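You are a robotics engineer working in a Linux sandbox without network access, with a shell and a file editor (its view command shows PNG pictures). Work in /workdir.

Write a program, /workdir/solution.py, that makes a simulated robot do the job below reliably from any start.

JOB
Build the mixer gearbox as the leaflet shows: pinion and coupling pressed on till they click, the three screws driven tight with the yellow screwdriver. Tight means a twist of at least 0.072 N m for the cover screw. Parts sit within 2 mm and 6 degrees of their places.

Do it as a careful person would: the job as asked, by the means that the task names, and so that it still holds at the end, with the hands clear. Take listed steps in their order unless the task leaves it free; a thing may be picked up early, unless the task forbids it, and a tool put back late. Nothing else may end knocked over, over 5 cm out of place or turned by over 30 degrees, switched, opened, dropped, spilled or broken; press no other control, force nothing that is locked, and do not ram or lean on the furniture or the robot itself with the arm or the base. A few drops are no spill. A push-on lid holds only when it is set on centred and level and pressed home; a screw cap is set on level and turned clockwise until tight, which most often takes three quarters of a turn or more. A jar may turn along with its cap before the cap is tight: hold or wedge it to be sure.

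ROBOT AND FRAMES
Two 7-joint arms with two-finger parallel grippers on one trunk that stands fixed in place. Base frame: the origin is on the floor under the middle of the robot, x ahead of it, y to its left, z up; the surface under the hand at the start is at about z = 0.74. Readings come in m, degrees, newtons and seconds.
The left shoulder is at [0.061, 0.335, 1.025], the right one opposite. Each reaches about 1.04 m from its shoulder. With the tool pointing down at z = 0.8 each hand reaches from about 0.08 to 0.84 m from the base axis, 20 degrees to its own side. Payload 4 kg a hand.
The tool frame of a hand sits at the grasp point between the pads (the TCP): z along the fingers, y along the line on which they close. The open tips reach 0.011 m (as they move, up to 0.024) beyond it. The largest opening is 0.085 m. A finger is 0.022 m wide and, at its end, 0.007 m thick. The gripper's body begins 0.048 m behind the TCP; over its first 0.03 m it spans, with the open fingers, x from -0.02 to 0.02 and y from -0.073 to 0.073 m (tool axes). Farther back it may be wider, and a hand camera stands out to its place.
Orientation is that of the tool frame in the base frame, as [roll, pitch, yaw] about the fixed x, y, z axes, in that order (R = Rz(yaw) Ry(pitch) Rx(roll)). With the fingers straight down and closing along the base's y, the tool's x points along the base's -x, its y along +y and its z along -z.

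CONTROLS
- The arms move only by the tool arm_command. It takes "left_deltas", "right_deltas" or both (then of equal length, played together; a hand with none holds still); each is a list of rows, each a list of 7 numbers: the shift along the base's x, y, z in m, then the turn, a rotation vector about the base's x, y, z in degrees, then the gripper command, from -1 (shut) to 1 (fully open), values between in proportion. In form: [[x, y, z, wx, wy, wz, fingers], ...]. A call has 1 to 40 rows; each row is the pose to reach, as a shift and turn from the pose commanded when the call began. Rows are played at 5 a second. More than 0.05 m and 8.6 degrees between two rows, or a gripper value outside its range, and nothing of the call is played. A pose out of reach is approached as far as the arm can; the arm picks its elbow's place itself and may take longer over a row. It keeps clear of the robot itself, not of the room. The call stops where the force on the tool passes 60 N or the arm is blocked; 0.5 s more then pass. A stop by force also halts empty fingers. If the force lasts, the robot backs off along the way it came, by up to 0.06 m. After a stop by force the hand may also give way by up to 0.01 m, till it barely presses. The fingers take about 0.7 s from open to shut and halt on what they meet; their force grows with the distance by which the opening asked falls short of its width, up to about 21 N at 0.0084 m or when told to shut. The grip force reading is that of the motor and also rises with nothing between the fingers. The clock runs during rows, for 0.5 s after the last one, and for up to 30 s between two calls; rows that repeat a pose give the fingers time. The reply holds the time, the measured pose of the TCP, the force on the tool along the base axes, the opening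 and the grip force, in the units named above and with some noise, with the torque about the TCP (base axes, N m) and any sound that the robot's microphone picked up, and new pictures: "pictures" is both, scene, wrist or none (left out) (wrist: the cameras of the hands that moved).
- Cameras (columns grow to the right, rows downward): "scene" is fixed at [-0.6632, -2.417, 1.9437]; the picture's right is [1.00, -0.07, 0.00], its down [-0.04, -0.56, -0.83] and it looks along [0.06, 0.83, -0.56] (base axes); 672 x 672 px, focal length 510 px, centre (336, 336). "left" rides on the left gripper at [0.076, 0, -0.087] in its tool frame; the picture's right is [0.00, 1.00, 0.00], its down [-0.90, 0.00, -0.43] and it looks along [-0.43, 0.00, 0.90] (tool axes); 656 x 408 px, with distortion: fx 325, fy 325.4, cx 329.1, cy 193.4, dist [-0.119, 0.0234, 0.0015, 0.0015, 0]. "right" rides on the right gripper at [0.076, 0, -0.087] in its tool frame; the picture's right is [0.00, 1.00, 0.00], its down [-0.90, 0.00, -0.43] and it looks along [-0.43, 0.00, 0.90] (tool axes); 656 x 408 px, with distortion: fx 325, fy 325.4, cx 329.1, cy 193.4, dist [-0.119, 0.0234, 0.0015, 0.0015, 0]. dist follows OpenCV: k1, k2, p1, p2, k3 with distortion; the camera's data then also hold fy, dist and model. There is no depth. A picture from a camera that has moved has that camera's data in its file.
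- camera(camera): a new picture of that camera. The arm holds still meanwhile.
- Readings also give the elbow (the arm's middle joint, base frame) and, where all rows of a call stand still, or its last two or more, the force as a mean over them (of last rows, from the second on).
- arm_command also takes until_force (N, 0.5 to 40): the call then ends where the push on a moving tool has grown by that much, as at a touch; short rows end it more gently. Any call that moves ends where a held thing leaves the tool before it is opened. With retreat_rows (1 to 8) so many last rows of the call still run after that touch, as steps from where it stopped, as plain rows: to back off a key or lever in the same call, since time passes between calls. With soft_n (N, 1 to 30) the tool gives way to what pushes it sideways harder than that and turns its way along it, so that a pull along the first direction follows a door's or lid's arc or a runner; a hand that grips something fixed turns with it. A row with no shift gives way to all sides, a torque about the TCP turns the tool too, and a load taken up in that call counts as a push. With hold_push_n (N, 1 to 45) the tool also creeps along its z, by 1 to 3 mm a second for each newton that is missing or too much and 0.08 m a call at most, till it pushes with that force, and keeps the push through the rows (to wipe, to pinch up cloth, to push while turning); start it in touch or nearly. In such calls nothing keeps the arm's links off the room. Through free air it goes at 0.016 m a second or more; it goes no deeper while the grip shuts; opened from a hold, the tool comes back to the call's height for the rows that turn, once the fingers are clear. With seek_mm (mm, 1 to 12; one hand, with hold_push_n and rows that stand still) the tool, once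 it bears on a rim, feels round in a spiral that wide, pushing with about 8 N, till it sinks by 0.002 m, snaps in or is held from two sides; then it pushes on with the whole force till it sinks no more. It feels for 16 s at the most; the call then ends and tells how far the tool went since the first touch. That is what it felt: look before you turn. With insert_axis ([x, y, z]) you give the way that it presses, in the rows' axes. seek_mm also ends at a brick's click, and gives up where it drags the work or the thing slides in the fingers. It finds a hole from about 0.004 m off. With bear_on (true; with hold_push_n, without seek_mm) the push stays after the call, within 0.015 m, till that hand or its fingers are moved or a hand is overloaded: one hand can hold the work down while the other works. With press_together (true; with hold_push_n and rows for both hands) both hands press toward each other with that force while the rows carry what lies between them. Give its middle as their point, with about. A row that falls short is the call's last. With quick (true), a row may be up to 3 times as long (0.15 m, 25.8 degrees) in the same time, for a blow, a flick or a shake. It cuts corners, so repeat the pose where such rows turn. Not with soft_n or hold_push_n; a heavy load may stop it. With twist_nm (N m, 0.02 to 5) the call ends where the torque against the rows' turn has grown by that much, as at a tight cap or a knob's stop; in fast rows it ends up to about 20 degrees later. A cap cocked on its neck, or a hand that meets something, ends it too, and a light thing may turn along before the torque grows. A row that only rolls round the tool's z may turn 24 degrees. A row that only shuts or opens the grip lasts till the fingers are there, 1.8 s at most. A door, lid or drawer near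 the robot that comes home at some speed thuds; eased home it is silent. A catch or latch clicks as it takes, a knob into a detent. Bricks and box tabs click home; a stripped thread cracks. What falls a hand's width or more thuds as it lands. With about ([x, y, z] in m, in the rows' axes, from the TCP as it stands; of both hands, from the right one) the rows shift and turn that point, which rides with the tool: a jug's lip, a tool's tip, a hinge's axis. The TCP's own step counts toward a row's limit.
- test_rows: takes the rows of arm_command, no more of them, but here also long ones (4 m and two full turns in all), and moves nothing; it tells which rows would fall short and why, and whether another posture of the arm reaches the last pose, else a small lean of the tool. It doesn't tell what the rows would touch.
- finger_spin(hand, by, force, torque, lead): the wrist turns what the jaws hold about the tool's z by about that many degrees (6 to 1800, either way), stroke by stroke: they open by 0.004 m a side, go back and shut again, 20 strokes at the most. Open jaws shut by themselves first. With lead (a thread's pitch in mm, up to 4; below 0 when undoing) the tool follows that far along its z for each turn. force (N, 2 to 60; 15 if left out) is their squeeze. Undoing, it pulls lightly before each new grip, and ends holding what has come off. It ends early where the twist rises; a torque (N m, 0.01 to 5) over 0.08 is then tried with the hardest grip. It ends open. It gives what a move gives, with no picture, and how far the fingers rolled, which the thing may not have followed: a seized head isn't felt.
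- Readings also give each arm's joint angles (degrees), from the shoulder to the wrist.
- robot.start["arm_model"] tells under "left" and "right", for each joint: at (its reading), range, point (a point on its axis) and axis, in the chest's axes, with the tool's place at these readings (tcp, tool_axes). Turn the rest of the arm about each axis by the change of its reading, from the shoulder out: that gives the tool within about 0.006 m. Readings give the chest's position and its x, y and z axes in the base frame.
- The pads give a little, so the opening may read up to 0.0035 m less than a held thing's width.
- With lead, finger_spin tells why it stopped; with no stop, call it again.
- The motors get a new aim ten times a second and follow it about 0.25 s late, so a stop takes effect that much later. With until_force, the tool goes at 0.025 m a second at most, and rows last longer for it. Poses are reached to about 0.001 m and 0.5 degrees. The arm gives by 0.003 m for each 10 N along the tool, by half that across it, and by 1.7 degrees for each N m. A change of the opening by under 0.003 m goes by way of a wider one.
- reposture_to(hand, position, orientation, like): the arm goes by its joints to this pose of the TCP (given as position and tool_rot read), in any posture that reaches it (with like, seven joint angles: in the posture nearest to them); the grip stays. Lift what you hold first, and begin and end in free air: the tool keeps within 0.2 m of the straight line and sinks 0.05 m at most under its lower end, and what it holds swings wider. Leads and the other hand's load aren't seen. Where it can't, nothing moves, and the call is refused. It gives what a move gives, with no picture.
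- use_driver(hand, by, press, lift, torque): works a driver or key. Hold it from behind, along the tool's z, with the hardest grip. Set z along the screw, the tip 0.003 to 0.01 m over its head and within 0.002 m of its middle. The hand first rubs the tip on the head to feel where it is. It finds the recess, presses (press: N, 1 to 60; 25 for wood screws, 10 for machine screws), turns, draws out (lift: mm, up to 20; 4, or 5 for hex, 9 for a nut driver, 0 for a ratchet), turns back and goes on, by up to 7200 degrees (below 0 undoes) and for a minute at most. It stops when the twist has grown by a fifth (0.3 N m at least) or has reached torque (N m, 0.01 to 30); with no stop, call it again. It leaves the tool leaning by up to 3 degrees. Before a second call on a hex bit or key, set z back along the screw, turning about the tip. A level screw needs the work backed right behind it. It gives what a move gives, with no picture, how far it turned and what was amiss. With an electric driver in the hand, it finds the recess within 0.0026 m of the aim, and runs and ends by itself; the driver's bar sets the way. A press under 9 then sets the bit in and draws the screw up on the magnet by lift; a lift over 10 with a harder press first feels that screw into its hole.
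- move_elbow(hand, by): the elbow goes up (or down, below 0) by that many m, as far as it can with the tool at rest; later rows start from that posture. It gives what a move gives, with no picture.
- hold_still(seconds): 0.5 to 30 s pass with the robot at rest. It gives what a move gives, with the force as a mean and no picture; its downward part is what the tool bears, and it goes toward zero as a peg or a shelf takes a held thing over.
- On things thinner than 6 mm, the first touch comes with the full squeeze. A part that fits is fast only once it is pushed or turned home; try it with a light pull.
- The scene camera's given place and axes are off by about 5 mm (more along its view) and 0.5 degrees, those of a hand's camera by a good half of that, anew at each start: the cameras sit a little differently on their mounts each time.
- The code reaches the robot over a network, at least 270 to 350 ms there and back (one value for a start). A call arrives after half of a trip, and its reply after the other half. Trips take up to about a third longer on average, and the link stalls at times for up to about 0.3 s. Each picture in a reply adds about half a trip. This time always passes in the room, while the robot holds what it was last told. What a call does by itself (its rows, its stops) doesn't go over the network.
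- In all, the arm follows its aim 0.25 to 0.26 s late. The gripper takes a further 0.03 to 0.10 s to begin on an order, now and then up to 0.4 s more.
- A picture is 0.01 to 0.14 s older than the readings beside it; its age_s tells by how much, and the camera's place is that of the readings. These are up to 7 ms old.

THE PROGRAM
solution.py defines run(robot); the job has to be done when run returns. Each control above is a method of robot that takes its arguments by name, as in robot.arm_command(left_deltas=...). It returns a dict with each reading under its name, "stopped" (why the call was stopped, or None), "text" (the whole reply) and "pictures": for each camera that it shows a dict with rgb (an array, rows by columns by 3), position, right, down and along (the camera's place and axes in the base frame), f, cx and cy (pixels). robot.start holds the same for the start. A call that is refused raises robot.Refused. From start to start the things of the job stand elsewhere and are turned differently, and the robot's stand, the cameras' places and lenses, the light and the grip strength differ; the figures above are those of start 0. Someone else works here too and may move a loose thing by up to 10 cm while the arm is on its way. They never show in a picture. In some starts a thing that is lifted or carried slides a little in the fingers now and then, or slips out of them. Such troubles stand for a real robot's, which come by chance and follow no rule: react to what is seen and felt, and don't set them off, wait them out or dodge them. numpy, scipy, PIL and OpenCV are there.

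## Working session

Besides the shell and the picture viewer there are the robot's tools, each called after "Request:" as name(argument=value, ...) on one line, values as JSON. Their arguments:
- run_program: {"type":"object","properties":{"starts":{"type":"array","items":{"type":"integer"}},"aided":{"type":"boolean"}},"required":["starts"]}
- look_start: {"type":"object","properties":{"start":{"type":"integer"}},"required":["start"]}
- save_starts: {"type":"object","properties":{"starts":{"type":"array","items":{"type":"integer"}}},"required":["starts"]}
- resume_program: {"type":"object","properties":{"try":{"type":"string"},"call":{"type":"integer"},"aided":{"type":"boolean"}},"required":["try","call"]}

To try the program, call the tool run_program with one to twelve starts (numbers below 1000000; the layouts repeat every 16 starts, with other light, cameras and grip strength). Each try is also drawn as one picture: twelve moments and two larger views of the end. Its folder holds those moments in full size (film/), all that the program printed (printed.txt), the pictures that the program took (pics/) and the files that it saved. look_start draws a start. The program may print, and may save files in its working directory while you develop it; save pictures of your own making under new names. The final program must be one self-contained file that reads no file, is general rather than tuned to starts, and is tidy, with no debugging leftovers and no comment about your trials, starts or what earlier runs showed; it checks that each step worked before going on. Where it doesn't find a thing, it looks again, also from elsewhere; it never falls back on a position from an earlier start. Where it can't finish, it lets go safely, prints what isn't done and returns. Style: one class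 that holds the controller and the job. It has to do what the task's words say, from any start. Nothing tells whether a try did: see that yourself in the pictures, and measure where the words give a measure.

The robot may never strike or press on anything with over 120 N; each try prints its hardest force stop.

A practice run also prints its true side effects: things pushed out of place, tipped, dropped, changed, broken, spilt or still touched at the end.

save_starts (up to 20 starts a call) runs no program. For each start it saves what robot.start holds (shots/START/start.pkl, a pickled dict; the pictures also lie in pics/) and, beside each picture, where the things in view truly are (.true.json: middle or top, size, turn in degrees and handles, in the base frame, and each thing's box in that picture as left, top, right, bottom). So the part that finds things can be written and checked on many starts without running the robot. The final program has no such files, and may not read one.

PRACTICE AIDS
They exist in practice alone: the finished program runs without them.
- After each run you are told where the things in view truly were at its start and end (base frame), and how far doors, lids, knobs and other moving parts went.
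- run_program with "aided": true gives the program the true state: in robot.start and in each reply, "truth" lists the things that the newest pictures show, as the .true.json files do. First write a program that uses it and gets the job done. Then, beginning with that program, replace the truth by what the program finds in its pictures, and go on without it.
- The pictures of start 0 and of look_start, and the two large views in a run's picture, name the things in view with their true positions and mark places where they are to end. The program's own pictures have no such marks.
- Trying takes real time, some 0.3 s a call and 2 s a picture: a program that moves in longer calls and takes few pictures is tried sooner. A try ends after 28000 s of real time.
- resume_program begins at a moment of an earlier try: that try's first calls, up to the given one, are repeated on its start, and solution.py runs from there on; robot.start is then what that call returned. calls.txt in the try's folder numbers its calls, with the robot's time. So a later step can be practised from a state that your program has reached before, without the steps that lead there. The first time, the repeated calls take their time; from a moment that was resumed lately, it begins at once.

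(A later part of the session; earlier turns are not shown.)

```bash
cd /workdir; cat src/f_*.py
```

```text
# ---------------------------------------------------------------- planning grips

def filled(corners, spacing):
    """Points all through a box with these eight corners: two quadrangles, one above the other."""
    box = corners.reshape(2, 4, 3)[:, [0, 1, 3, 2]].reshape(2, 2, 2, 3)
    for axis in range(3):
        count = int(np.linalg.norm(np.diff(box, axis=axis), axis=-1).max() / spacing) + 2
        box = np.linspace(box.take(0, axis), box.take(1, axis), count, axis=axis)
    return box.reshape(-1, 3)


@lru_cache(maxsize=None)
def hand_underside(lean, opening_mm):
    """The lowest points of the hand, from the TCP, at heading 0."""
    mountings = [((59, 100), (-15, 15), (-130, -69)), ((-56, -33), (-19, 19), (-118, -82)),
                 ((-52, 83), (-53, 53), (-175, -127)), ((-52, 52), (-52, 52), (-370, -150))]
    points = [filled(box, 3 * MM) for box in finger_boxes(opening_mm * MM)]
    points += [filled(np.array([(x, y, z) for x in xs for y, z in rectangle(*ys, *zs)]) * MM, 7 * MM) for xs, ys, zs in mountings]
    points += [np.insert(disc(radius), 2, z, axis=1) * MM for radius in (39, 32, 25, 18) for z in np.arange(-150, -77, 6)]
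    points = np.vstack(points) @ tool_axes(0, lean).T
    points = points[np.argsort(points[:, 2])]
    size = np.where(np.linalg.norm(points, axis=1, keepdims=True) < 0.04, 1.5 * MM, 5 * MM)
    return points[np.unique((np.round(points[:, :2] / size) * size) @ [1, 1e4], return_index=True)[1]]


def tops(thing, points):
    """The height of the thing's top over these points; 0 beside it."""
    shares = thing.shape.entries(thing.local(points * [1, 1, 0] + UP), -thing.axes[2])
    return np.maximum(1 - shares.min(-1), 0)


class Relief:
    """The heights of all that is on the bench, grown by several margins, for keeping the hand clear of it."""
    MARGINS = (1, 2, 4, 8)

    def __init__(self, bench, things, clutter):
        self.bench, self.grid = bench, level_grid(bench.board.foot, 0, (0.4, 0.6), MM)
        behind = bench.board.local(self.grid)[..., 0] - bench.half[0] - 0.02
        leaflet = bench.board.foot[2] + np.minimum(behind * np.tan(np.radians(62)), 0.28)
        heights = np.where(behind > 0, leaflet, 0)
        heights[self.cells(clutter)] = bench.top + 0.0105
        for thing in things:
            rows, columns = self.cells(thing.placed(thing.shape.corners))
            window = np.s_[rows.min():rows.max() + 1, columns.min():columns.max() + 1]
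            heights[window] = np.maximum(heights[window], tops(thing, self.grid[window]))
        self.taken = heights > 0
        ground = bench.ground(self.grid) + 1.3 * MM
        self.layers = [cv2.dilate(np.maximum(ground, heights + min(margin, 3) * MM).astype(np.float32),
                                  cv2.getStructuringElement(cv2.MORPH_ELLIPSE, (2 * margin + 1,) * 2)) for margin in self.MARGINS]

    def cells(self, points):
        return tuple(np.clip(((points[..., i] - self.grid[0, 0, i]) / MM + 0.5).astype(int), 0, self.grid.shape[i] - 1) for i in (0, 1))

    def room(self, positions, headings, lean, opening):
        """How many of the margins the hand keeps at each of these places."""
        axes = np.stack([level(headings), level(headings + 90), UP + 0 * positions], 1)
        points = positions[:, None] + hand_underside(round(lean), round(opening / MM)) @ axes
        near = points[..., 2] < self.layers[-1][self.cells(points)]
        owners, points = np.nonzero(near)[0], points[near]
        return sum(np.bincount(owners, points[:, 2] < layer[self.cells(points)], len(headings)) == 0 for layer in self.layers)

    def free_spots(self, radius, count):
        """Places on the board with most room round them."""
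        free = self.bench.on_board(self.grid) & ~self.taken
        space = np.minimum(cv2.distanceTransform(free.astype(np.uint8), cv2.DIST_L2, 5) * MM, radius + 0.04)
        score = space - 0.05 * np.linalg.norm(self.grid[..., :2] - (0.47, 0), axis=-1)
        spots = []
        for _ in range(count):
            best = np.unravel_index(score.argmax(), score.shape)
            if space[best] > radius + 0.01:
                spots.append(np.array([*self.grid[best][:2], self.bench.top]))
            score[np.linalg.norm(self.grid - self.grid[best], axis=-1) < 0.09] = -1
        return spots


@dataclass
class Grip:
    """A way to hold a thing: held is the thing in tool axes, foot its place, pitch its tilt about the jaws' line
    and skew the extra gap that each finger needs where the thing lies aslant between them."""
    held: Thing
    foot: np.ndarray
    width: float
    headings: np.ndarray
    lean: float
    pitch: float
    cost: float
    skew: float = 0


@dataclass
class Reach:
    """A pose of a hand, with the posture and the opening that go with it."""
    hand: str
    pose: np.ndarray
    posture: tuple
    opening: float
    cost: float


@dataclass
class Plan:
    """How a thing is taken and put down. goal is where it then is; a tool that is taken up for use has none."""
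    grip: Grip
    take: Reach
    put: Reach
    goal: Thing


def handle_grips(driver):
    """Grips on the screwdriver's handle, slanting so that the hand camera sees the bit and the arm reaches far.
    Some come from a little to one side and turn it as the jaws close."""
    for aside, along, above in product((0, -6, 6, -12, 12), (166, 160, 152), (6, 7.5, 9, 11)):
        point = driver.placed([0, 0, along * MM])
        foot, lying = point + turn(UP, aside) @ (driver.foot - point), turn(UP, aside) @ driver.axes
        heading, lean = bearing(driver.axis) + aside, driver.tilt - 30
        axes = tool_axes(heading, lean)
        held = Thing(DRIVER, (foot - point - above * MM * UP) @ axes, axes.T @ lying)
        cost = abs(aside) + (166 - along) / 4 + above / 3
        yield Grip(held, foot, 0.033, np.array([heading]), lean, driver.tilt, cost, abs(aside) * MM / 2)


def grips(thing):
    """The ways to grip the thing as it stands or lies, the most promising first."""
    shape, found = thing.shape, []
    if shape.flats and thing.tilt < 20:
        choices = [np.array([bearing(thing.axes @ level(flat)) - 90]) for flat in shape.flats]
    elif thing.tilt < 1:
        choices = [np.arange(0.0, 360, 10)]
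    else:
        choices = [np.array([bearing(thing.axis) + half]) for half in (0, 180)]
    for headings in choices:
        out, across = level(headings[0]), level(headings[0] + 90)
        squared = thing.moved(0, turn(out, np.degrees(np.arcsin(thing.axis @ across))))
        pitch = np.degrees(np.arctan2(squared.axis @ out, squared.axis[2]))
        leans = [lean for lean in range(-30, 66, 5) if -35 < lean - pitch < 96 and (thing.tilt > 20 or abs(lean) <= 30)]
        for rank, (low, high) in enumerate(shape.holds):
            extent = shape.corners[np.isclose(shape.corners[:, 2], high)] @ (across @ squared.axes)
            width, tip = np.ptp(extent), finger_tip(np.ptp(extent))
            ledge = np.hypot(*shape.corners[shape.corners[:, 2] <= low + 1e-6, :2].T).max() > width / 2 + 1.5 * MM + 0.004 * (shape is COUPLING)
            band = squared.placed(np.outer(np.linspace(low, high, 12), UP)) + across * (extent.max() + extent.min()) / 2
            pad = np.array([(x, 0, z) for x in (-0.011, 0.011) for z in (tip, tip - 0.038)])
            for lean, side, depth in product(leans, (0, -4, 4, -7.5, 7.5), (-2, 0, 1, 2, 3, 4, 5, 6.5, 8)):
                axes = tool_axes(headings[0], lean)
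                position = band.mean(0) - axes @ [side * MM, 0, tip - depth * MM]
                on_pad = (band - position) @ axes
                contact = ramp(np.minimum(0.011 - abs(on_pad[:, 0]), tip - on_pad[:, 2]), 0, 2.5 * MM).mean()
                if contact * (high - low) < 2.5 * MM or ledge and squared.local(position + pad @ axes.T)[:, 2].min() < low + 1.2 * MM:
                    continue
                cost = (4 * max(0, 1 - contact * max(1, (high - low) / 0.009)) + (abs(lean) + abs(lean - pitch)) / 25
                        + abs(side) / 10 + abs(depth - 4.9) / 20 + rank)
                held = Thing(shape, (squared.foot - position) @ axes, axes.T @ squared.axes)
                found.append(Grip(held, squared.foot, width, headings, lean, pitch, cost))
    return sorted(found, key=lambda grip: grip.cost)


def shifting_grips(thing):
    """Grips from all sides on a lying thing, for moving it as it lies to where there is more room."""
    corners, found = thing.placed(thing.shape.corners) - thing.middle, []
    asides = range(0, 360, 15) if abs(thing.tilt - 90) < 30 else ()
    for aside, lean, side, above in product(asides, (0, -10, 10, -20, 20), (0, -4, 4, -8, 8), (1.6, 2.4, 3.5)):
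        heading = bearing(thing.axis) + aside
        axes = tool_axes(heading, lean)
        extent = corners @ axes[:, 1]
        width = min(np.ptp(extent), 2 * thing.shape.radius) if aside % 90 else np.ptp(extent)
        depth = (corners[:, 2].min() + (above + side * axes[2, 0] + 11 * abs(axes[2, 0])) * MM) / axes[2, 2]
        position = thing.middle + axes @ [-side * MM, (extent.max() + extent.min()) / 2, depth - finger_tip(width)]
        held = Thing(thing.shape, (thing.foot - position) @ axes, axes.T @ thing.axes)
        if depth > 0.3 * MM:
            cost = abs(above - 2.2) + abs(side) / 5 + abs(lean) / 15 + 4 * (aside % 90 > 0)
            found.append(Grip(held, thing.foot, width, np.array([heading]), lean, 0, cost, (np.ptp(extent) - width) / 2))
    return sorted(found, key=lambda grip: grip.cost)


def shaft_grips(driver):
    """Grips from above all along the screwdriver, for moving it to where its handle can be taken."""
    stations = ((140, 32, 8), (115, 26, 7), (86, 6, 4), (180, 32, 8), (60, 6, 3), (35, 6, 3))  # place, width, depth in mm
    for (rank, (along, width, depth)), lean, half in product(enumerate(stations), (0, -15, 15), (0, 180)):
        heading = bearing(driver.axis) + half
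        axes = tool_axes(heading, lean)
        position = driver.placed([0, 0, along * MM]) - axes[:, 2] * (finger_tip(width * MM) - depth * MM)
        held = Thing(DRIVER, (driver.foot - position) @ axes, axes.T @ driver.axes)
        yield Grip(held, driver.foot, width * MM, np.array([heading]), lean, 0, 2 * rank + abs(lean) / 15)


def overhead(hand, pose, ceiling, held=None):
    """The pose, raised if need be until the hand and what it holds are above the ceiling.
    Where that would overstretch the arm, the hand leans a little towards the shoulder."""
    lean = pose[..., 4].flat[0]
    lowest = hand_underside(round(lean), 0)[:, 2].min()
    if held:
        lowest = min(lowest, (held.placed(held.shape.corners) @ tool_axes(0, lean)[2]).min())
    high = raised(pose, np.maximum(0, ceiling - lowest - pose[..., 2]))
    before, after = (np.linalg.norm(wrist_of(end) - shoulder(hand), axis=-1) for end in (pose, high))
    excess = np.clip(after - np.maximum(before, UPPER_ARM + FOREARM - 0.02), 0, 0.03)
    high[..., 4] -= np.degrees(excess / WRIST_TO_TCP) * dot(level(pose[..., 3]), unit(pose[..., :3] - shoulder(hand)))
    return high


class Planner:
    """Chooses hand, grip and poses for taking a thing from where it lies to one of some goals.

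    postures tells for each hand that may be used what each of its postures costs."""
    CROWDING = np.array([np.inf, 3, 1.5, 0.5, 0])
    TAKING = {7 * MM: 0, 4.5 * MM: 0.5, 3 * MM: 1.5}
    PUTTING = {6 * MM: 0, 3 * MM: 0.3}

    def __init__(self, relief, ceiling, poses, postures):
        self.relief, self.ceiling, self.poses, self.postures, self.strains = relief, ceiling, poses, postures, {}

    def strain(self, hand, positions, headings, lean, held):
        """What these poses cost the arm in each of the postures."""
        poses, other = hand_pose(hand, positions, headings, lean), HANDS[hand == 'left']
        apart = np.min([np.linalg.norm((points - PARKED[other])[:, :2], axis=1) for points in (positions, wrist_of(poses))], axis=0)
        effort = abs(poses[:, 3] - self.poses[hand][3]) / 400 + np.linalg.norm(positions - self.poses[hand][:3], axis=1)
        ends, costs = np.stack([poses, overhead(hand, poses, self.ceiling, held)]), []
        for posture, extra in self.postures[hand].items():
            slack = ease(hand, ends, posture).min(0)
            costs.append(np.where((slack > 0) & (apart > 0.27), 2 * ramp(slack, 20, 0) + effort + extra, np.inf))
        return np.array(costs)

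    def reaches(self, grip, foot, headings, lean, gaps, limits):
        """For each hand, the best way within its limit to hold the thing with its foot at this place."""
        positions = foot - tool_axes(headings, lean) @ grip.held.foot
        key = (*np.round(foot, 2), headings[0], len(headings), lean, grip.width)
        if key not in self.strains:
            self.strains[key] = {hand: self.strain(hand, positions, headings, lean, grip.held) for hand in self.postures}
        strains = self.strains[key]
        tried = np.any([strains[hand].min(0) < limit for hand, limit in limits.items()], axis=0)
        crowding = np.full((len(gaps), len(headings)), np.inf)
        if tried.any():
            room = self.relief.room(positions[tried], headings[tried], lean, grip.width)
            tried[tried], room = room > 0, room[room > 0]
            for row, (gap, extra) in zip(crowding, gaps.items()):
                opened = self.relief.room(positions[tried], headings[tried], lean, grip.width + 2 * gap)
                row[tried] = self.CROWDING[np.minimum(room, opened)] + extra
        best = {}
        for hand, limit in limits.items():
            costs = strains[hand].min(0) + crowding.min(0)
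            i = costs.argmin()
            if costs[i] < limit:
                posture, gap = list(self.postures[hand])[strains[hand][:, i].argmin()], list(gaps)[crowding[:, i].argmin()]
                best[hand] = Reach(hand, hand_pose(hand, positions[i], headings[i], lean), posture, grip.width + 2 * gap, costs[i])
        return best

    def puts(self, grip, goal, loosely, limits):
        """The ways to bring the gripped thing to the goal; loosely, it may be set down with some tilt left."""
        lean, foot, shape = grip.lean - grip.pitch, goal.foot, goal.shape
        spare = lean - np.clip(lean, -30, 65) if loosely else 0
        if abs(spare) > shape.steady:
            return {}
        if loosely:
            foot = foot - UP * (shape.corners @ (tool_axes(0, lean - spare) @ grip.held.axes)[2]).min()
        headings = np.arange(0.0, 360, 10)
        if shape in (COVER, DRIVER):
            long_way = [1, 0, 0] if shape is COVER else UP
            headings = np.array([bearing(goal.axes @ long_way) - bearing(tool_axes(0, lean) @ grip.held.axes @ long_way)])
        extra = abs(spare) / 6
        found = self.reaches(grip, foot, headings, lean - spare, self.PUTTING, {hand: limit - extra for hand, limit in limits.items()})
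        return {hand: replace(reach, cost=reach.cost + extra) for hand, reach in found.items()}

    def resting_places(self, shape, axes):
        return [Thing(shape, spot, axes) for spot in self.relief.free_spots(shape.radius, 5)]

    def takes(self, grip, limit):
        gaps = {gap + grip.skew: cost for gap, cost in self.TAKING.items()}
        return self.reaches(grip, grip.foot, grip.headings, grip.lean, gaps, dict.fromkeys(self.postures, limit))

    def borrow(self, tool, home):
        """A plan for taking a tool and laying it down at its home, or failing that where it lies now."""
        plans = []
        for grip, back in zip(handle_grips(tool), handle_grips(home)):
            for hand, take in self.takes(grip, 30).items():
                put = self.takes(back, 30).get(hand)
                plans.append((not put, grip.cost + take.cost, Plan(grip, take, put or take, None)))
        return min(plans, key=lambda entry: entry[:2])[2] if plans else None

    def handy_places(self, home):
        """The two free places nearest to a tool's home from which it can be taken up for use."""
        places = (home.moved(shift) for shift in sorted(level_shifts(0.04, 0.02), key=np.linalg.norm))
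        free = (place for place in places if not self.relief.taken[self.relief.cells(place.placed(place.shape.points))].any())
        return list(islice((place for place in free if self.relief.bench.bears(place) and self.borrow(place, place)), 2))

    def plan(self, choices, goals, loosely=False):
        best, limit = None, 30
        for grip in choices:
            if grip.cost > limit:
                break
            takes = self.takes(grip, limit - grip.cost)
            for goal in goals if takes else ():
                limits = {hand: limit - grip.cost - take.cost for hand, take in takes.items()}
                for hand, put in self.puts(grip, goal, loosely, limits).items():
                    if grip.cost + takes[hand].cost + put.cost < limit:
                        best, limit = Plan(grip, takes[hand], put, goal), grip.cost + takes[hand].cost + put.cost - 0.2
        return best
```

```bash
cd /workdir; sed -n 1,370p src/g_*.py
```

```text
# ---------------------------------------------------------------- the controller and the job

class GearboxBuilder:
    ATTEMPTS = 10
    HOVER = 0.055
    SIDES = ((100, 0), (180, 20), (260, 0))  # facing and lean for close looks at a thing
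    POSTURES = {USUAL: 0, (45, False): 3}  # with what each costs in planning
    TOOL_POSTURES = {(0, True): 0, (20, True): 0}
    DRIVING_POSTURE = (80, True)
    STROKE, PRESS, TWIST = 100, 6, 0.1  # degrees, N and N m; the screws are tight from 0.072 N m on
    EASING = np.array([6, 1.5, 0]) * MM  # how far a stroke may ease the screwdriver back: along the pads and across them

    def __init__(self, robot):
        self.robot, self.reading = robot, dict(robot.start)
        self.posture = dict.fromkeys(HANDS, USUAL)
        self.opening = dict.fromkeys(HANDS, FULLY_OPEN)
        self.holding = dict.fromkeys(HANDS)
        self.aim, self.heading = {}, {}
        for hand in HANDS:
            self.resume(hand)
        self.mounts = {hand: np.zeros(6) for hand in HANDS}
        self.bench = self.case = self.clutter = None
        self.ceiling = BOARD_TOP + 0.13
        self.wanted = [seat.shape for seat in GEAR_TRAIN + SCREW_SEATS + [COUPLING_SEAT]] + [DRIVER]
        self.loose, self.mounted, self.tight, self.struck, self.views = [], [], [], [], []
        self.offered = []  # the seats to which a part has been brought
        self.stale = False  # whether things may lie elsewhere than listed
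        self.taken_at = {}  # for each hand, where it took what it holds
        self.driver_home = None
        self.setbacks = Counter()  # how often each hand has failed in each posture in the present step

    # ------------------------------------------------------------ moving

    def call(self, control, **arguments):
        try:
            self.reading.update(getattr(self.robot, control)(**arguments))
        except self.robot.Refused as refusal:
            raise Trouble(f'{control} was refused: {refusal}') from None

    def measured(self, hand):
        return (np.array(self.reading[hand + '_position']),
                Rotation.from_euler('xyz', self.reading[hand + '_tool_rot'], degrees=True).as_matrix())

    def joints(self, hand):
        return np.array(self.reading[hand + '_joint angles'])

    def flipped(self, hand):
        return self.joints(hand)[5] < 0

    def swivel(self, hand):
        position, axes = self.measured(hand)
        _, up, out = elbow_frame(hand, position - WRIST_TO_TCP * axes[:, 2])
        upper_arm = self.reading[hand + '_elbow'] - shoulder(hand)
        return np.degrees(np.arctan2(upper_arm @ out, upper_arm @ up))

    def pose(self, hand):
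        position, axes = self.aim[hand]
        heading = self.heading[hand] + wrap(bearing(axes[:, 1]) - 90 - self.heading[hand])
        return np.array([*position, heading, np.degrees(np.arctan2(-axes[:, 2] @ level(heading), -axes[2, 2]))])

    def miss(self, hand, pose):
        return np.linalg.norm(self.measured(hand)[0] - pose[:3])

    def fingers(self, hand):
        return 2 * self.opening[hand] / FULLY_OPEN - 1

    def row(self, hand, pose):
        position, axes = self.aim[hand]
        rotation = Rotation.from_matrix(tool_axes(*pose[3:]) @ axes.T).as_rotvec(degrees=True)
        return [float(value) for value in (*(pose[:3] - position), *rotation, self.fingers(hand))]

    def path(self, hand, stops, step=0.045):
        here, poses = self.pose(hand), []
        for stop in stops:
            way = stop - here
            count = int(max(np.linalg.norm(way[:3]) / step, np.hypot(*way[3:]) / 8)) + 1
            poses += [here + way * (i + 1) / count for i in range(count)] + [stop]
            here = stop
        return poses + [here]

    def play(self, paths, pictures='none', **options):
        """Moves the hands through their poses together. Returns False if they were stopped on the way."""
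        count = max(map(len, paths.values()))
        for first in range(0, count, 40):
            parts = {hand: (path + path[-1:] * count)[first:min(first + 40, count)] for hand, path in paths.items()}
            rows = {hand + '_deltas': [self.row(hand, pose) for pose in part] for hand, part in parts.items()}
            self.call('arm_command', pictures=pictures if first + 40 >= count else 'none', **rows, **options)
            for hand, (*_, end) in parts.items():
                self.aim[hand], self.heading[hand] = (end[:3], tool_axes(*end[3:])), end[3]
                if self.reading['stopped'] or self.miss(hand, end) > 0.008:
                    self.resume(hand)
            if self.reading['stopped']:
                return False
        return True

    def resume(self, hand):
        """Takes the measured pose for the commanded one, after a call that ended in a place of its own."""
        self.aim[hand] = self.measured(hand)
        if self.posture[hand] == USUAL and not self.flipped(hand):
            self.heading[hand] = bearing(self.aim[hand][0] - shoulder(hand)) + 180 - SIDE[hand] * self.joints(hand)[6]

    def move(self, hand, *stops, step=0.045, **options):
        if not self.play({hand: self.path(hand, stops, step)}, **options):
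            raise Trouble('the move was stopped: ' + self.reading['stopped'])

    def settle(self, hand, pose, tolerance):
        """Goes to the pose and corrects until the hand, or the foot of what it holds, is there within the tolerance."""
        point = self.holding[hand].held.foot if self.holding[hand] else np.zeros(3)
        for tries_left in range(6, -1, -1):
            self.move(hand, pose, step=0.02)
            position, axes = self.measured(hand)
            error = position - pose[:3] + (axes - tool_axes(*pose[3:])) @ point
            if np.linalg.norm(error) < (tolerance if tries_left else 3 * MM):
                return
            self.aim[hand] = pose[:3] + 0.7 * error, self.aim[hand][1]
        raise Trouble('the hand does not get to its place')

    def push_down(self, hand, force, rows, seek=0):
        self.call('arm_command', hold_push_n=force, insert_axis=[0, 0, -1], **({'seek_mm': seek} if seek else {}),
                  **{hand + '_deltas': [[0, 0, 0, 0, 0, 0, self.fingers(hand)]] * rows})
        self.resume(hand)

    def unload(self, hand):
        """Gives way until the hand no longer strains at what it holds."""
        for _ in range(3):
            force = np.array(self.reading[hand + '_force'])
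            if np.linalg.norm(force) > 2:
                self.move(hand, self.pose(hand) + [*np.clip(0.22 * force, [-2, -2, 0], [2, 2, 5]) * MM, 0, 0])

    def unroll(self, hand):
        """Levels the line of the jaws, which a move that fell short may have left aslant."""
        *way, fingers = self.row(hand, self.pose(hand))
        count = int(np.linalg.norm(way[3:]) / 8)
        if count:
            self.call('arm_command', **{hand + '_deltas': [[*row, fingers] for row in np.linspace(0, way, count + 2).tolist()]})
            self.resume(hand)

    def set_fingers(self, hand, opening):
        self.opening[hand] = opening
        self.move(hand, self.pose(hand))

    def overhead(self, hand, pose):
        return overhead(hand, pose, self.ceiling, self.holding[hand] and self.holding[hand].held)

    def swing(self, hand, joints, floor=0):
        """Goes by the joints to these angles, with the TCP no lower than the floor. Tells whether the arm could."""
        (x, y, z), rotation = hand_frame(hand, joints)
        try:
            self.call('reposture_to', hand=hand, position=[float(x), float(y), float(max(z, floor))],
                      orientation=rotation.as_euler('xyz', degrees=True).tolist(), like=joints.tolist())
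        except Trouble:
            return False
        return True

    def swing_high(self, hand, joints):
        """Swings to these angles in short stages, turning the wrist while the arm is held high."""
        start, load = self.joints(hand), self.holding[hand]
        stops = np.array([start, [*ARM_HIGH, *start[4:]], [*ARM_HIGH, *joints[4:]], joints])
        stages = [q for a, b in zip(stops, stops[1:]) for q in np.linspace(a, b, int(abs(b - a).max() / 40) + 2)[1:]]
        for stage in stages[:-1]:
            self.swing(hand, stage, self.ceiling + 0.18 + (np.linalg.norm(load.held.foot) if load else 0))
        return self.swing(hand, joints)

    def gateway(self, hand, pose, posture):
        """A pose high over this one, drawn in or stood up as far as the posture needs."""
        inward = np.array([*level(bearing(shoulder(hand) - pose[:3])), 0, 0])
        poses = [raised(self.overhead(hand, (pose + pull * inward) * [1, 1, 1, 1, share]), SWING)
                 for pull, share in product(np.arange(0, 0.25, 0.04), (1, 0.75, 0.5))]
        return max(poses, key=lambda pose: min(ease(hand, pose, posture), 6))

    def reposture(self, hand, pose, posture):
        """Goes to the pose in another posture; where it can't, the arm goes back to where it began."""
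        self.move(hand, raised(self.overhead(hand, self.pose(hand)), SWING))
        start, joints = self.joints(hand), joint_angles(hand, pose, *posture)[0]
        arrived = self.swing(hand, joints) or self.swing_high(hand, joints)
        if arrived:
            self.posture[hand], self.heading[hand] = posture, pose[3]
        else:
            self.swing_high(hand, start)
        self.resume(hand)
        if not arrived:
            raise Trouble('the arm cannot change its posture')

    def can_assume(self, hand, posture):
        """A swing does not flip the wrist of a loaded hand; that happens only by itself, in the course of a move."""
        return not self.holding[hand] or self.flipped(hand) == posture[1]

    def tidy_posture(self, hand):
        """Brings the arm back to its usual posture if it has drifted from it. Tells whether it did."""
        q = self.joints(hand)
        drifted = self.posture[hand] != USUAL or q[1] < 0 or q[5] < 0 or abs(q[4]) > 120 or abs(self.swivel(hand)) > 65
        if not drifted or not self.can_assume(hand, USUAL):
            return False
        self.reposture(hand, self.gateway(hand, hand_pose(hand, MIDWAY[hand], 180, 0), (15, False)), (15, False))
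        self.posture[hand] = USUAL
        self.resume(hand)
        return True

    def travel(self, hand, pose, posture=USUAL):
        """Takes the hand to the pose over the top of everything, with the other one out of the way."""
        self.park(HANDS[hand == 'left'])
        here = self.pose(hand)
        if posture != USUAL:
            pose = pose + [0, 0, 0, 360 * round((here[3] - pose[3]) / 360), 0]
        way, above = pose - here, self.overhead(hand, pose)
        if posture == self.posture[hand] and np.hypot(*way[:2]) < 0.012 and np.hypot(*way[3:]) < 6:
            self.move(hand, pose)
            return
        if posture != USUAL and self.can_assume(hand, posture):
            self.reposture(hand, self.gateway(hand, pose, posture), posture)
            self.move(hand, above)
        else:
            self.tidy_posture(hand)
            self.move(hand, self.overhead(hand, self.pose(hand)), above)
            if self.tidy_posture(hand):
                self.move(hand, above)
        if self.miss(hand, above) > 0.01:
            raise Trouble('the place is out of reach')
        self.move(hand, pose)

    def park(self, hand):
        if self.miss(hand, PARKED[hand]) > 0.02:
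            self.tidy_posture(hand)
            self.move(hand, self.overhead(hand, self.pose(hand)), hand_pose(hand, PARKED[hand], 180, 0))

    # ------------------------------------------------------------ looking

    def view(self, hand):
        view = View(self.reading['pictures'][hand], self.mounts[hand], self.reading[hand + '_grip_width'])
        if self.bench:
            self.bench.adopt(view)
        return view

    def look(self, hand):
        self.call('camera', camera=hand)
        return self.view(hand)

    def look_at(self, hand, target, distance, facing, lean):
        self.travel(hand, viewpoint(hand, target, distance, facing, lean))
        return self.look(hand)

    def survey(self, centre, turned_by):
        """Pictures of the whole bench, taken with both hands side by side."""
        views = []
        for hand in HANDS:
            self.opening[hand] = FULLY_OPEN
            self.tidy_posture(hand)
        for x, y in ((-0.155, 0.3), (-0.155, 0.1), (0.04, 0.1), (0.04, 0.3)):
            paths = {}
            for hand, target in zip(HANDS, (centre + [x, y, 0], centre + [x, y - 0.4, 0])):
                facing = 180 - SIDE[hand] * turned_by - bearing(target - shoulder(hand))
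                paths[hand] = self.path(hand, [self.overhead(hand, self.pose(hand)), viewpoint(hand, target, 0.3, facing, 25)])
            if not self.play(paths, pictures='wrist'):
                raise Trouble('the survey was stopped: ' + self.reading['stopped'])
            views += [self.view(hand) for hand in HANDS]
        return views

    def find_bench(self):
        """Finds the board and the case, and learns from the holes in its posts how the cameras sit on the hands."""
        views = [View(self.robot.start['pictures']['scene'], np.zeros(6))] + [self.view(hand) for hand in HANDS]
        centre, yaw = find_board(views, BOARD_TOP, 2 * BOARD.corners.max(0)) or (np.array([0.57, 0, BOARD_TOP]), 0)
        for turned_by in (0, 30):
            self.views = self.survey(centre, turned_by)
            centre, yaw = find_board(self.views, BOARD_TOP, 2 * BOARD.corners.max(0)) or (centre, yaw)
            guess = Thing(CASE, centre + CASE_ON_BOARD * level(yaw), turn(UP, yaw - 90))
            views = self.views + [self.look_at(hand, guess.foot + POST_TOP * MM * UP, 0.21, facing, lean)
                                  for hand in HANDS for facing, lean in ((70, 5), (180, 20), (290, 5))]
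            self.case = fit_case(guess, views, 0.025, list(self.mounts.values()))
            if self.case:
                board = Thing(BOARD, self.case.foot - CASE_ON_BOARD * level(yaw) - BOARD.height * UP, self.case.axes @ turn(UP, 90))
                self.bench = Bench(refine(board, self.views, [self.case], 4 * MM), self.views)
                self.ceiling = self.bench.top + 0.13
                return
        raise Missing('the gear case was not found')

    def fixed(self):
        return [self.case] + self.mounted

    def besides(self, thing):
        return [other for other in self.fixed() + self.loose if other is not thing]

    def take_stock(self, afresh=True):
        """Lists the loose things that the latest survey shows; unless afresh, those that it confirms are kept."""
        known = [thing for thing in self.loose
                 if not afresh and credible(rated(thing, best_views(self.views, thing.middle, 3), self.fixed()))]
        missing = Counter(self.wanted) - Counter(thing.shape for thing in known)
        self.loose = known + self.bench.find(missing, self.views, self.fixed() + known)
        self.clutter = self.bench.clutter(self.views, self.fixed() + self.loose)
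        self.stale = False

    def pick_out(self, shape):
        """A loose thing of this shape; if there is none, the bench is looked over again, from other sides too."""
        for turned_by in (None, 0, 30, -30, 55, -55)[self.stale:]:
            if turned_by is not None:
                self.views = self.survey(self.bench.board.foot + BOARD.height * UP, turned_by)
                self.take_stock(afresh=turned_by != 0)
            things = [thing for thing in self.loose if thing.shape is shape and (credible(thing) or self.doubts(thing) < 2)]
            for thing in sorted(things, key=lambda thing: (not credible(thing), self.doubts(thing), -thing.evidence)):
                plain = credible(thing) if shape in (COVER, DRIVER) else thing.tilt < 1 and credible(thing, 1.25)
                found = thing if plain else self.study(thing)
                if found:
                    return found
        raise Missing(f'the {shape.name} was not found')

    def doubts(self, thing):
        """How often a thing of this shape at this place has come to nothing."""
        return sum(other.shape is thing.shape and np.linalg.norm(other.middle - thing.middle) < 0.008 for other in self.struck)

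    def strike(self, thing):
        self.loose.remove(thing)
        self.struck.append(thing)

    def relist(self, thing, fit):
        self.loose[self.loose.index(thing)] = fit
        return fit

    def study(self, thing):
        """The loose thing as close pictures from three sides show it; if they don't, it is struck off the list."""
        hand = nearer_hand(thing.middle)
        relief, lifts, views = Relief(self.bench, self.fixed() + self.loose, self.clutter), np.arange(0, 0.25, 0.01), []
        self.opening[hand] = FULLY_OPEN
        for facing, lean in self.SIDES:
            pose = viewpoint(hand, thing.middle, 0.15 + 2 * thing.shape.extent, facing, lean, floor=0)
            room = relief.room(raised(pose, lifts - 0.01)[:, :3], pose[3] + 0 * lifts, pose[4], FULLY_OPEN)
            self.travel(hand, raised(pose, lifts[room.argmax()]))
            views.append(self.look(hand))
        fit = self.bench.locate(thing.shape, thing.middle, views, self.besides(thing))
        if credible(fit, 0.9) and not (thing.shape is SCREW and self.bench.fixture(fit, views, self.besides(thing))):
            return self.relist(thing, fit)
        self.strike(thing)
        return None

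    def relocate(self, hand, thing):
        """The loose thing as the hand sees it from where it is, or else as a study finds it."""
        guess = thing if thing.shape is COVER else replace(thing, slack=Thing.slack)
        fit = sighted(guess, self.look(hand), 6 * MM, self.besides(thing))
        fit = self.relist(thing, replace(fit, slack=thing.slack)) if credible(fit) else self.study(thing)
        if not fit:
            raise Trouble(f'the {thing.shape.name} is not where it was seen')
        return fit

    # ------------------------------------------------------------ handling

    def planner(self, relief, hands, costs):
        postures = {hand: {posture: extra + cost + self.setbacks[hand, posture] for posture, cost in costs.items()}
                    for hand, extra in hands.items()}
        return Planner(relief, self.ceiling, {hand: self.pose(hand) for hand in HANDS}, postures)

    def plan(self, thing, goal):
        """A plan for taking a part to its goal or the screwdriver up for use; else for laying it ready for that."""
        relief = Relief(self.bench, self.besides(thing), self.clutter)
        planner = self.planner(relief, dict.fromkeys(HANDS, 0), self.POSTURES)
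        if thing.shape is DRIVER:
            tools, home = self.planner(relief, self.driving_hands(), self.TOOL_POSTURES), self.driver_home or thing
            plan = tools.borrow(thing, home) or planner.plan(shaft_grips(thing), tools.handy_places(home))
        else:
            direct = goal and (thing.tilt < (20 if thing.shape is COVER else 1) or thing.shape is SCREW)
            choices, spots = grips(thing), planner.resting_places(thing.shape, self.case.axes)
            plan = (direct and planner.plan(choices, [goal]) or planner.plan(choices, spots, loosely=True)
                    or planner.plan(shifting_grips(thing), spots, loosely=True))
        if not plan:
            self.strike(thing)
            raise Crowded(f'there is no way to grip the {thing.shape.name}')
        return plan

    def fetch(self, thing, goal=None):
        """Picks up a thing, a part for its goal, and returns the plan that it was gripped for."""
        try:
            return self.pick_up(thing, goal)
        except Crowded:
```

```bash
cd /workdir; sed -n 371,700p src/g_*.py
```

```text
            self.make_room(thing)
            raise

    def make_room(self, thing):
        """Moves the nearest small part from beside the thing to a free spot."""
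        def gap(other):
            return np.linalg.norm(thing.placed(thing.shape.corners) - other.middle, axis=1).min() - other.shape.radius

        neighbours = [other for other in self.loose if other.shape not in (COVER, DRIVER, SCREW) and gap(other) < 0.045]
        if neighbours:
            self.loose.append(thing)
            self.set_down(self.pick_up(min(neighbours, key=gap), None).put)

    def pick_up(self, thing, goal):
        plan = self.plan(thing, goal)
        for _ in range(3):
            take = plan.take
            self.opening[take.hand] = min(take.opening + 0.02, FULLY_OPEN)
            self.approach(take, self.HOVER)
            thing = self.relocate(take.hand, thing)
            plan = self.plan(thing, goal)
            if plan.take.hand == take.hand and abs(wrap(plan.take.pose[3] - take.pose[3])) < 25:
                break
        self.grasp(plan, thing)
        return plan

    def approach(self, reach, height):
        """Goes to this height over a planned pose. A way that fails counts against that hand and posture."""
        try:
            self.travel(reach.hand, raised(reach.pose, height), reach.posture)
        except Trouble:
            self.setbacks[reach.hand, reach.posture] += 3
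            raise

    def grasp(self, plan, thing):
        take, grip, hand = plan.take, plan.grip, plan.take.hand
        clear = thing.placed(thing.shape.corners)[:, 2].max() + 0.028 - take.pose[2]
        self.opening[hand] = take.opening
        self.approach(take, self.HOVER)
        pose = np.array([*take.pose[:3], *self.pose(hand)[3:]])
        self.strike(thing)
        self.settle(hand, raised(pose, min(clear, 0.03)), (take.opening - grip.width) / 6)
        if not self.play({hand: self.path(hand, [pose], 0.008)}, until_force=5) and self.miss(hand, pose) > 2.5 * MM:
            raise Trouble(f'the fingers met something beside the {thing.shape.name}')
        self.set_fingers(hand, 0)
        if not self.grips(hand, grip):
            self.release(take)
            raise Trouble(f'the fingers did not close on the {thing.shape.name}')
        position, axes = self.measured(hand)
        foot = (grip.foot - position) @ axes
        self.holding[hand] = replace(grip, held=replace(grip.held, foot=np.array([foot[0], grip.held.foot[1], foot[2]])))
        self.taken_at[hand] = take
        if thing.shape is DRIVER:
            self.driver_home = self.driver_home or thing
        self.move(hand, raised(pose, 0.02), self.overhead(hand, raised(pose, 0.02)))
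        self.check_grip(hand)

    def grips(self, hand, grip):
        return -4.5 * MM < self.reading[hand + '_grip_width'] - grip.width < 3.5 * MM + 2 * grip.skew

    def check_grip(self, hand):
        if not self.grips(hand, self.holding[hand]):
            raise Trouble(f'the {self.holding[hand].held.shape.name} is not in the fingers as it should be')

    def in_hand(self, hand):
        """The held thing, where it is in the room."""
        position, axes = self.measured(hand)
        held = self.holding[hand].held
        return replace(held, foot=position + axes @ held.foot, axes=axes @ held.axes)

    def release(self, reach):
        hand = reach.hand
        self.set_fingers(hand, max(reach.opening, min(self.reading[hand + '_grip_width'] + 5 * MM, FULLY_OPEN)))
        self.holding[hand] = None
        self.move(hand, raised(self.pose(hand), 0.02), step=0.01)
        self.move(hand, self.overhead(hand, self.pose(hand)))

    def lower(self, hand, by):
        """Lowers the hand until it or its load touches something."""
        self.play({hand: self.path(hand, [raised(self.pose(hand), -by)], 0.003)}, until_force=1.5)

    def set_down(self, put):
        self.approach(put, 0.02)
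        self.lower(put.hand, 0.024)
        self.release(put)

    def goal(self, seat):
        return Thing(seat.shape, self.case.placed(np.array([*seat.xy, seat.height]) * MM), self.case.axes)

    def insert(self, put, seat):
        """Feels the held part onto its seat and presses it home. Tells whether it was felt to get there.

        A part that sticks on its shaft is never pulled hard, for the case would come along with it."""
        hand, goal, lift = put.hand, self.goal(seat), (seat.entry - seat.height + 2) * MM
        self.approach(put, lift + 0.012)
        orientation = self.pose(hand)[3:]
        pose = np.array([*goal.foot - tool_axes(*orientation) @ self.holding[hand].held.foot, *orientation])
        for seek in seat.seeks:
            self.check_grip(hand)
            self.settle(hand, raised(pose, lift), 0.6 * MM)
            self.push_down(hand, seat.push, 5 if seek else 12, seek)
            clicked, short = 'snap' in self.reading['text'], (self.in_hand(hand).foot[2] - goal.foot[2]) / MM
            self.unload(hand)
            if clicked and seat.clicks:
                return True
            self.check_grip(hand)
            if short < seat.leeway and not seat.clicks:
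                if short > 1.5:
                    self.press_afresh(hand, seat.push)
                return short <= 1.5
            clear = raised(self.pose(hand), pose[2] + lift + 0.012 - self.pose(hand)[2])
            if not self.play({hand: self.path(hand, [clear], 0.004)}, until_force=3):
                return False
        raise Trouble(f'the {seat.shape.name} does not go onto its seat')

    def press_afresh(self, hand, force):
        """Loosens the grip, so that a cocked part can right itself, and presses it on again."""
        self.set_fingers(hand, self.holding[hand].width + 5 * MM)
        self.set_fingers(hand, 0)
        self.push_down(hand, force, 8)

    def glimpse(self, hand, seat):
        """Whether a look from above shows the part on its seat."""
        goal = self.goal(seat)
        self.opening[hand] = FULLY_OPEN
        return sighted(goal, self.look_at(hand, goal.middle, 0.19, 180, 18), 2 * MM, self.fixed()).match > seat.match

    def examine(self, seat):
        """The part as looks from three sides show it on its seat, home or not; None if they don't."""
        goal = self.goal(seat)
        hand = nearer_hand(goal.middle)
        self.opening[hand] = FULLY_OPEN
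        views = [self.look_at(hand, goal.middle, 0.13 + 2 * seat.shape.extent, facing, lean) for facing, lean in self.SIDES]
        fit = fit_on_seat(goal, (seat.entry - seat.height) * MM, views, self.fixed())
        return fit if fit.match > seat.match else None

    def mount(self, seat):
        """Mounts a part. Returns False if it was only laid ready for that, or if its seat needs a closer look."""
        goal, part = self.goal(seat), self.examine(seat) if seat in self.offered else None
        if not part or seat.clicks or np.linalg.norm(part.middle - goal.middle) > 2.5 * MM:
            if part:
                self.loose.append(part)
            plan = self.fetch(part or self.pick_out(seat.shape), goal)
            if plan.goal is not goal:
                self.set_down(plan.put)
                return False
            self.offered.append(seat)
            home = self.insert(plan.put, seat)
            self.release(plan.put)
            if not (home and (seat.clicks or self.glimpse(plan.put.hand, seat))):
                return False
        self.mounted.append(goal)
        self.wanted.remove(seat.shape)
        self.loose = [thing for thing in self.loose if thing.shape in self.wanted]
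        return True

    # ------------------------------------------------------------ driving the screws

    def driving_hands(self):
        """The hands that reach the screws well, each with its cost: the screwdriver lies ready for the right one."""
        reach = {hand: np.hypot(*(post_holes(self.case) - shoulder(hand))[:, :2].T).max() for hand in HANDS}
        return {hand: cost for hand, cost in zip(HANDS, (8, 0)) if reach[hand] <= max(0.765, min(reach.values()))}

    def driving_pose(self, hand, tip, heading):
        """The pose in which the held screwdriver stands upright with its tip at this place."""
        held = self.holding[hand].held
        lean = np.degrees(np.arctan2(held.axis[0], -held.axis[2]))
        heading = self.heading[hand] + wrap(heading - self.heading[hand])
        return np.array([*tip - tool_axes(heading, lean) @ held.foot, heading, lean])

    def sight_bit(self, hand, height):
        """Measures in a picture, which is returned, how the screwdriver is held; its tip is at this height."""
        view, driver = self.look(hand), self.in_hand(hand)
        ring = driver.placed([0, 0, DRIVER.prisms[0][2]])
        mark = ring + 2.4 * MM * unit(np.cross(driver.axis, np.cross(view.place - ring, driver.axis)))
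        pixel = find_bit(view, view.project(mark), 14)
        if pixel is None:
            raise Trouble('the screwdriver has shifted in the fingers')
        eye, ray = view.place + driver.foot - mark, view.ray(pixel)
        (position, axes), held = self.measured(hand), self.holding[hand].held
        foot = (eye + ray * (height - eye[2]) / ray[2] - position) @ axes
        swing = np.cross(held.axis, unit(held.foot - held.axis * (held.axis @ held.foot) - foot))
        self.holding[hand].held = replace(held, foot=foot, axes=Rotation.from_rotvec(swing).as_matrix() @ held.axes)
        return view

    def gauge_bit(self, hand, screw, heading):
        """Finds the tip by resting it on the cover beside the screw."""
        spot = self.case.placed([*0.8 * self.case.local(screw.foot)[:2], COVER_TOP * MM])
        self.move(hand, self.driving_pose(hand, spot + 0.02 * UP, heading))
        self.push_down(hand, 3, 36)
        self.check_grip(hand)
        self.sight_bit(hand, spot[2])
        self.move(hand, raised(self.pose(hand), 0.02))

    def take_aim(self, hand, screw, heading, trust):
        """Holds the bit over the screw and measures both in one picture; trust is the picture's weight for the screw."""
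        self.move(hand, self.driving_pose(hand, screw.placed(RECESS * UP) + 0.014 * UP, heading))
        if self.swivel(hand) < self.DRIVING_POSTURE[0] - 15:
            elbow = joint_angles(hand, self.pose(hand), *self.DRIVING_POSTURE)[1]
            self.call('move_elbow', hand=hand, by=float(elbow[2] - self.reading[hand + '_elbow'][2]))
        self.check_grip(hand)
        view = self.sight_bit(hand, self.in_hand(hand).foot[2])
        fit = sighted(screw, view, 3 * MM, self.besides(screw) + [self.in_hand(hand)])
        if fit.match > 0.25:
            screw.foot[:2] += trust * (fit.foot - screw.foot)[:2]

    def stroke(self, hand, recess, heading, hold):
        """Presses the bit into the recess and turns, easing the tip back towards its place hold in tool axes.

        Returns how far over the recess the tip ended, and whether the twist stopped the turn."""
        start = self.driving_pose(hand, recess + 0.006 * UP, heading)
        self.settle(hand, start, 0.7 * MM)
        drift = tool_axes(0, start[4]) @ (self.holding[hand].held.foot - hold)
        back = turn(UP, heading) @ np.clip(drift, -self.EASING, self.EASING)
        turning = [swung(start + [*back * min(2 * share, 1), 0, 0], recess, -share * self.STROKE)
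                   for share in np.linspace(0, 1, 15)[1:]]
        self.play({hand: [start] * 6 + turning}, hold_push_n=self.PRESS, insert_axis=[0, 0, -1], twist_nm=self.TWIST)
        self.resume(hand)
        over, twisted = self.in_hand(hand).foot[2] - recess[2], 'torque' in (self.reading['stopped'] or '')
        lifted = raised(self.pose(hand), max(0.014 - over, 0.012))
        returning = [swung(lifted, recess, angle) for angle in np.linspace(0, start[3] - lifted[3], 15)]
        if not self.play({hand: self.path(hand, [lifted]) + returning}):
            raise Trouble('the move was stopped: ' + self.reading['stopped'])
        return over, twisted

    def drive(self, hand, screw, hold):
        """Drives a screw in, stroke by stroke, until its head is down and it has withstood the twist three times.

        Where a stroke ends at an unexpected height, the tip is gauged anew."""
        heading = bearing(screw.foot - shoulder(hand)) + self.STROKE / 2
        self.travel(hand, self.driving_pose(hand, screw.foot + 0.035 * UP, heading), self.DRIVING_POSTURE)
        highest = self.goal(SCREW_SEATS[0]).foot[2]
        lowest, stops, gauged = highest - SCREW_TRAVEL, 0, False
        for _ in range(48):
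            if not gauged:
                self.gauge_bit(hand, screw, heading)
            self.take_aim(hand, screw, heading, 0.4 if gauged else 1)
            over, twisted = self.stroke(hand, screw.placed(RECESS * UP), heading, hold)
            down = abs(over) < 2 * MM and screw.foot[2] < lowest + 2 * MM
            screw.foot[2] = np.clip(screw.foot[2] + 0.4 * np.clip(over, -2 * MM, 2 * MM) - 0.15 * MM, lowest, highest)
            gauged = abs(over) < 2 * MM and (down or not twisted)
            stops = stops + 1 if twisted and down else 0
            if stops == 3:
                return
            if abs(self.holding[hand].held.foot[0] - hold[0]) > 0.02:
                raise Trouble('the screwdriver has turned too far in the fingers')
        raise Trouble('a screw does not get tight')

    def tighten(self):
        """Drives the screws that are not tight yet. Returns False if the screwdriver was only laid ready for that."""
        screws = [screw for screw in self.mounted if screw.shape is SCREW and screw not in self.tight]
        if screws:
            plan = self.fetch(self.pick_out(DRIVER))
            if plan.goal:
                self.set_down(plan.put)
                return False
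            hand = plan.take.hand
            self.move(hand, self.overhead(hand, np.array([*self.pose(hand)[:4], -20])))
            for screw in screws:
                self.drive(hand, screw, plan.grip.held.foot)
                self.tight.append(screw)
            self.set_down(plan.put)
        self.stale = True
        return True

    def return_driver(self):
        """Tells whether the screwdriver is seen at its home; if it is not, it is taken there."""
        driver, home = self.pick_out(DRIVER), self.driver_home
        at_home = np.linalg.norm(driver.middle - home.middle) < 0.03 and driver.axis @ home.axis > np.cos(np.radians(20))
        if not at_home:
            self.set_down(self.pick_up(driver, None).put)
        return at_home

    # ------------------------------------------------------------ the job

    def prepare(self):
        self.find_bench()
        self.take_stock()
        return True

    def recover(self):
        """Gets the hands up and free: what one still holds goes back to where it was taken from."""
        self.stale = True
        for hand in HANDS:
            self.unroll(hand)
            self.move(hand, self.overhead(hand, self.pose(hand)), step=0.015)
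            if self.holding[hand] and self.reading[hand + '_grip_width'] > 3 * MM:
                self.set_down(self.taken_at[hand])
            self.holding[hand] = None

    def persist(self, step):
        """Tries a step until it has worked. Tells whether it has."""
        self.setbacks.clear()
        for attempt in range(self.ATTEMPTS):
            try:
                if attempt:
                    self.recover()
                if step():
                    return True
            except Trouble as trouble:
                print(f'Trouble: {trouble}.')
                if isinstance(trouble, Missing):
                    break
        return False

    def withdraw(self, hand):
        """Parks the hand; what it could not put back is first lowered onto whatever is under it."""
        if self.holding[hand]:
            self.lower(hand, 0.3)
            self.release(self.taken_at[hand])
        self.park(hand)

    def build(self):
        steps = [('finding the case', self.prepare)]
        steps += [(f'mounting the {seat.shape.name}', partial(self.mount, seat)) for seat in GEAR_TRAIN + SCREW_SEATS]
        steps += [('driving the screws tight', self.tighten), ('mounting the coupling', partial(self.mount, COUPLING_SEAT)),
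                  ('laying the screwdriver back', self.return_driver)]
        while steps and self.persist(steps[0][1]):
            steps.pop(0)
        for ending in [self.recover] + [partial(self.withdraw, hand) for hand in HANDS]:
            try:
                ending()
            except Trouble as trouble:
                print(f'Trouble: {trouble}.')
        print('Not done: ' + ', '.join(name for name, _ in steps) + '.' if steps else 'The gearbox is built.')


def run(robot):
    GearboxBuilder(robot).build()
```

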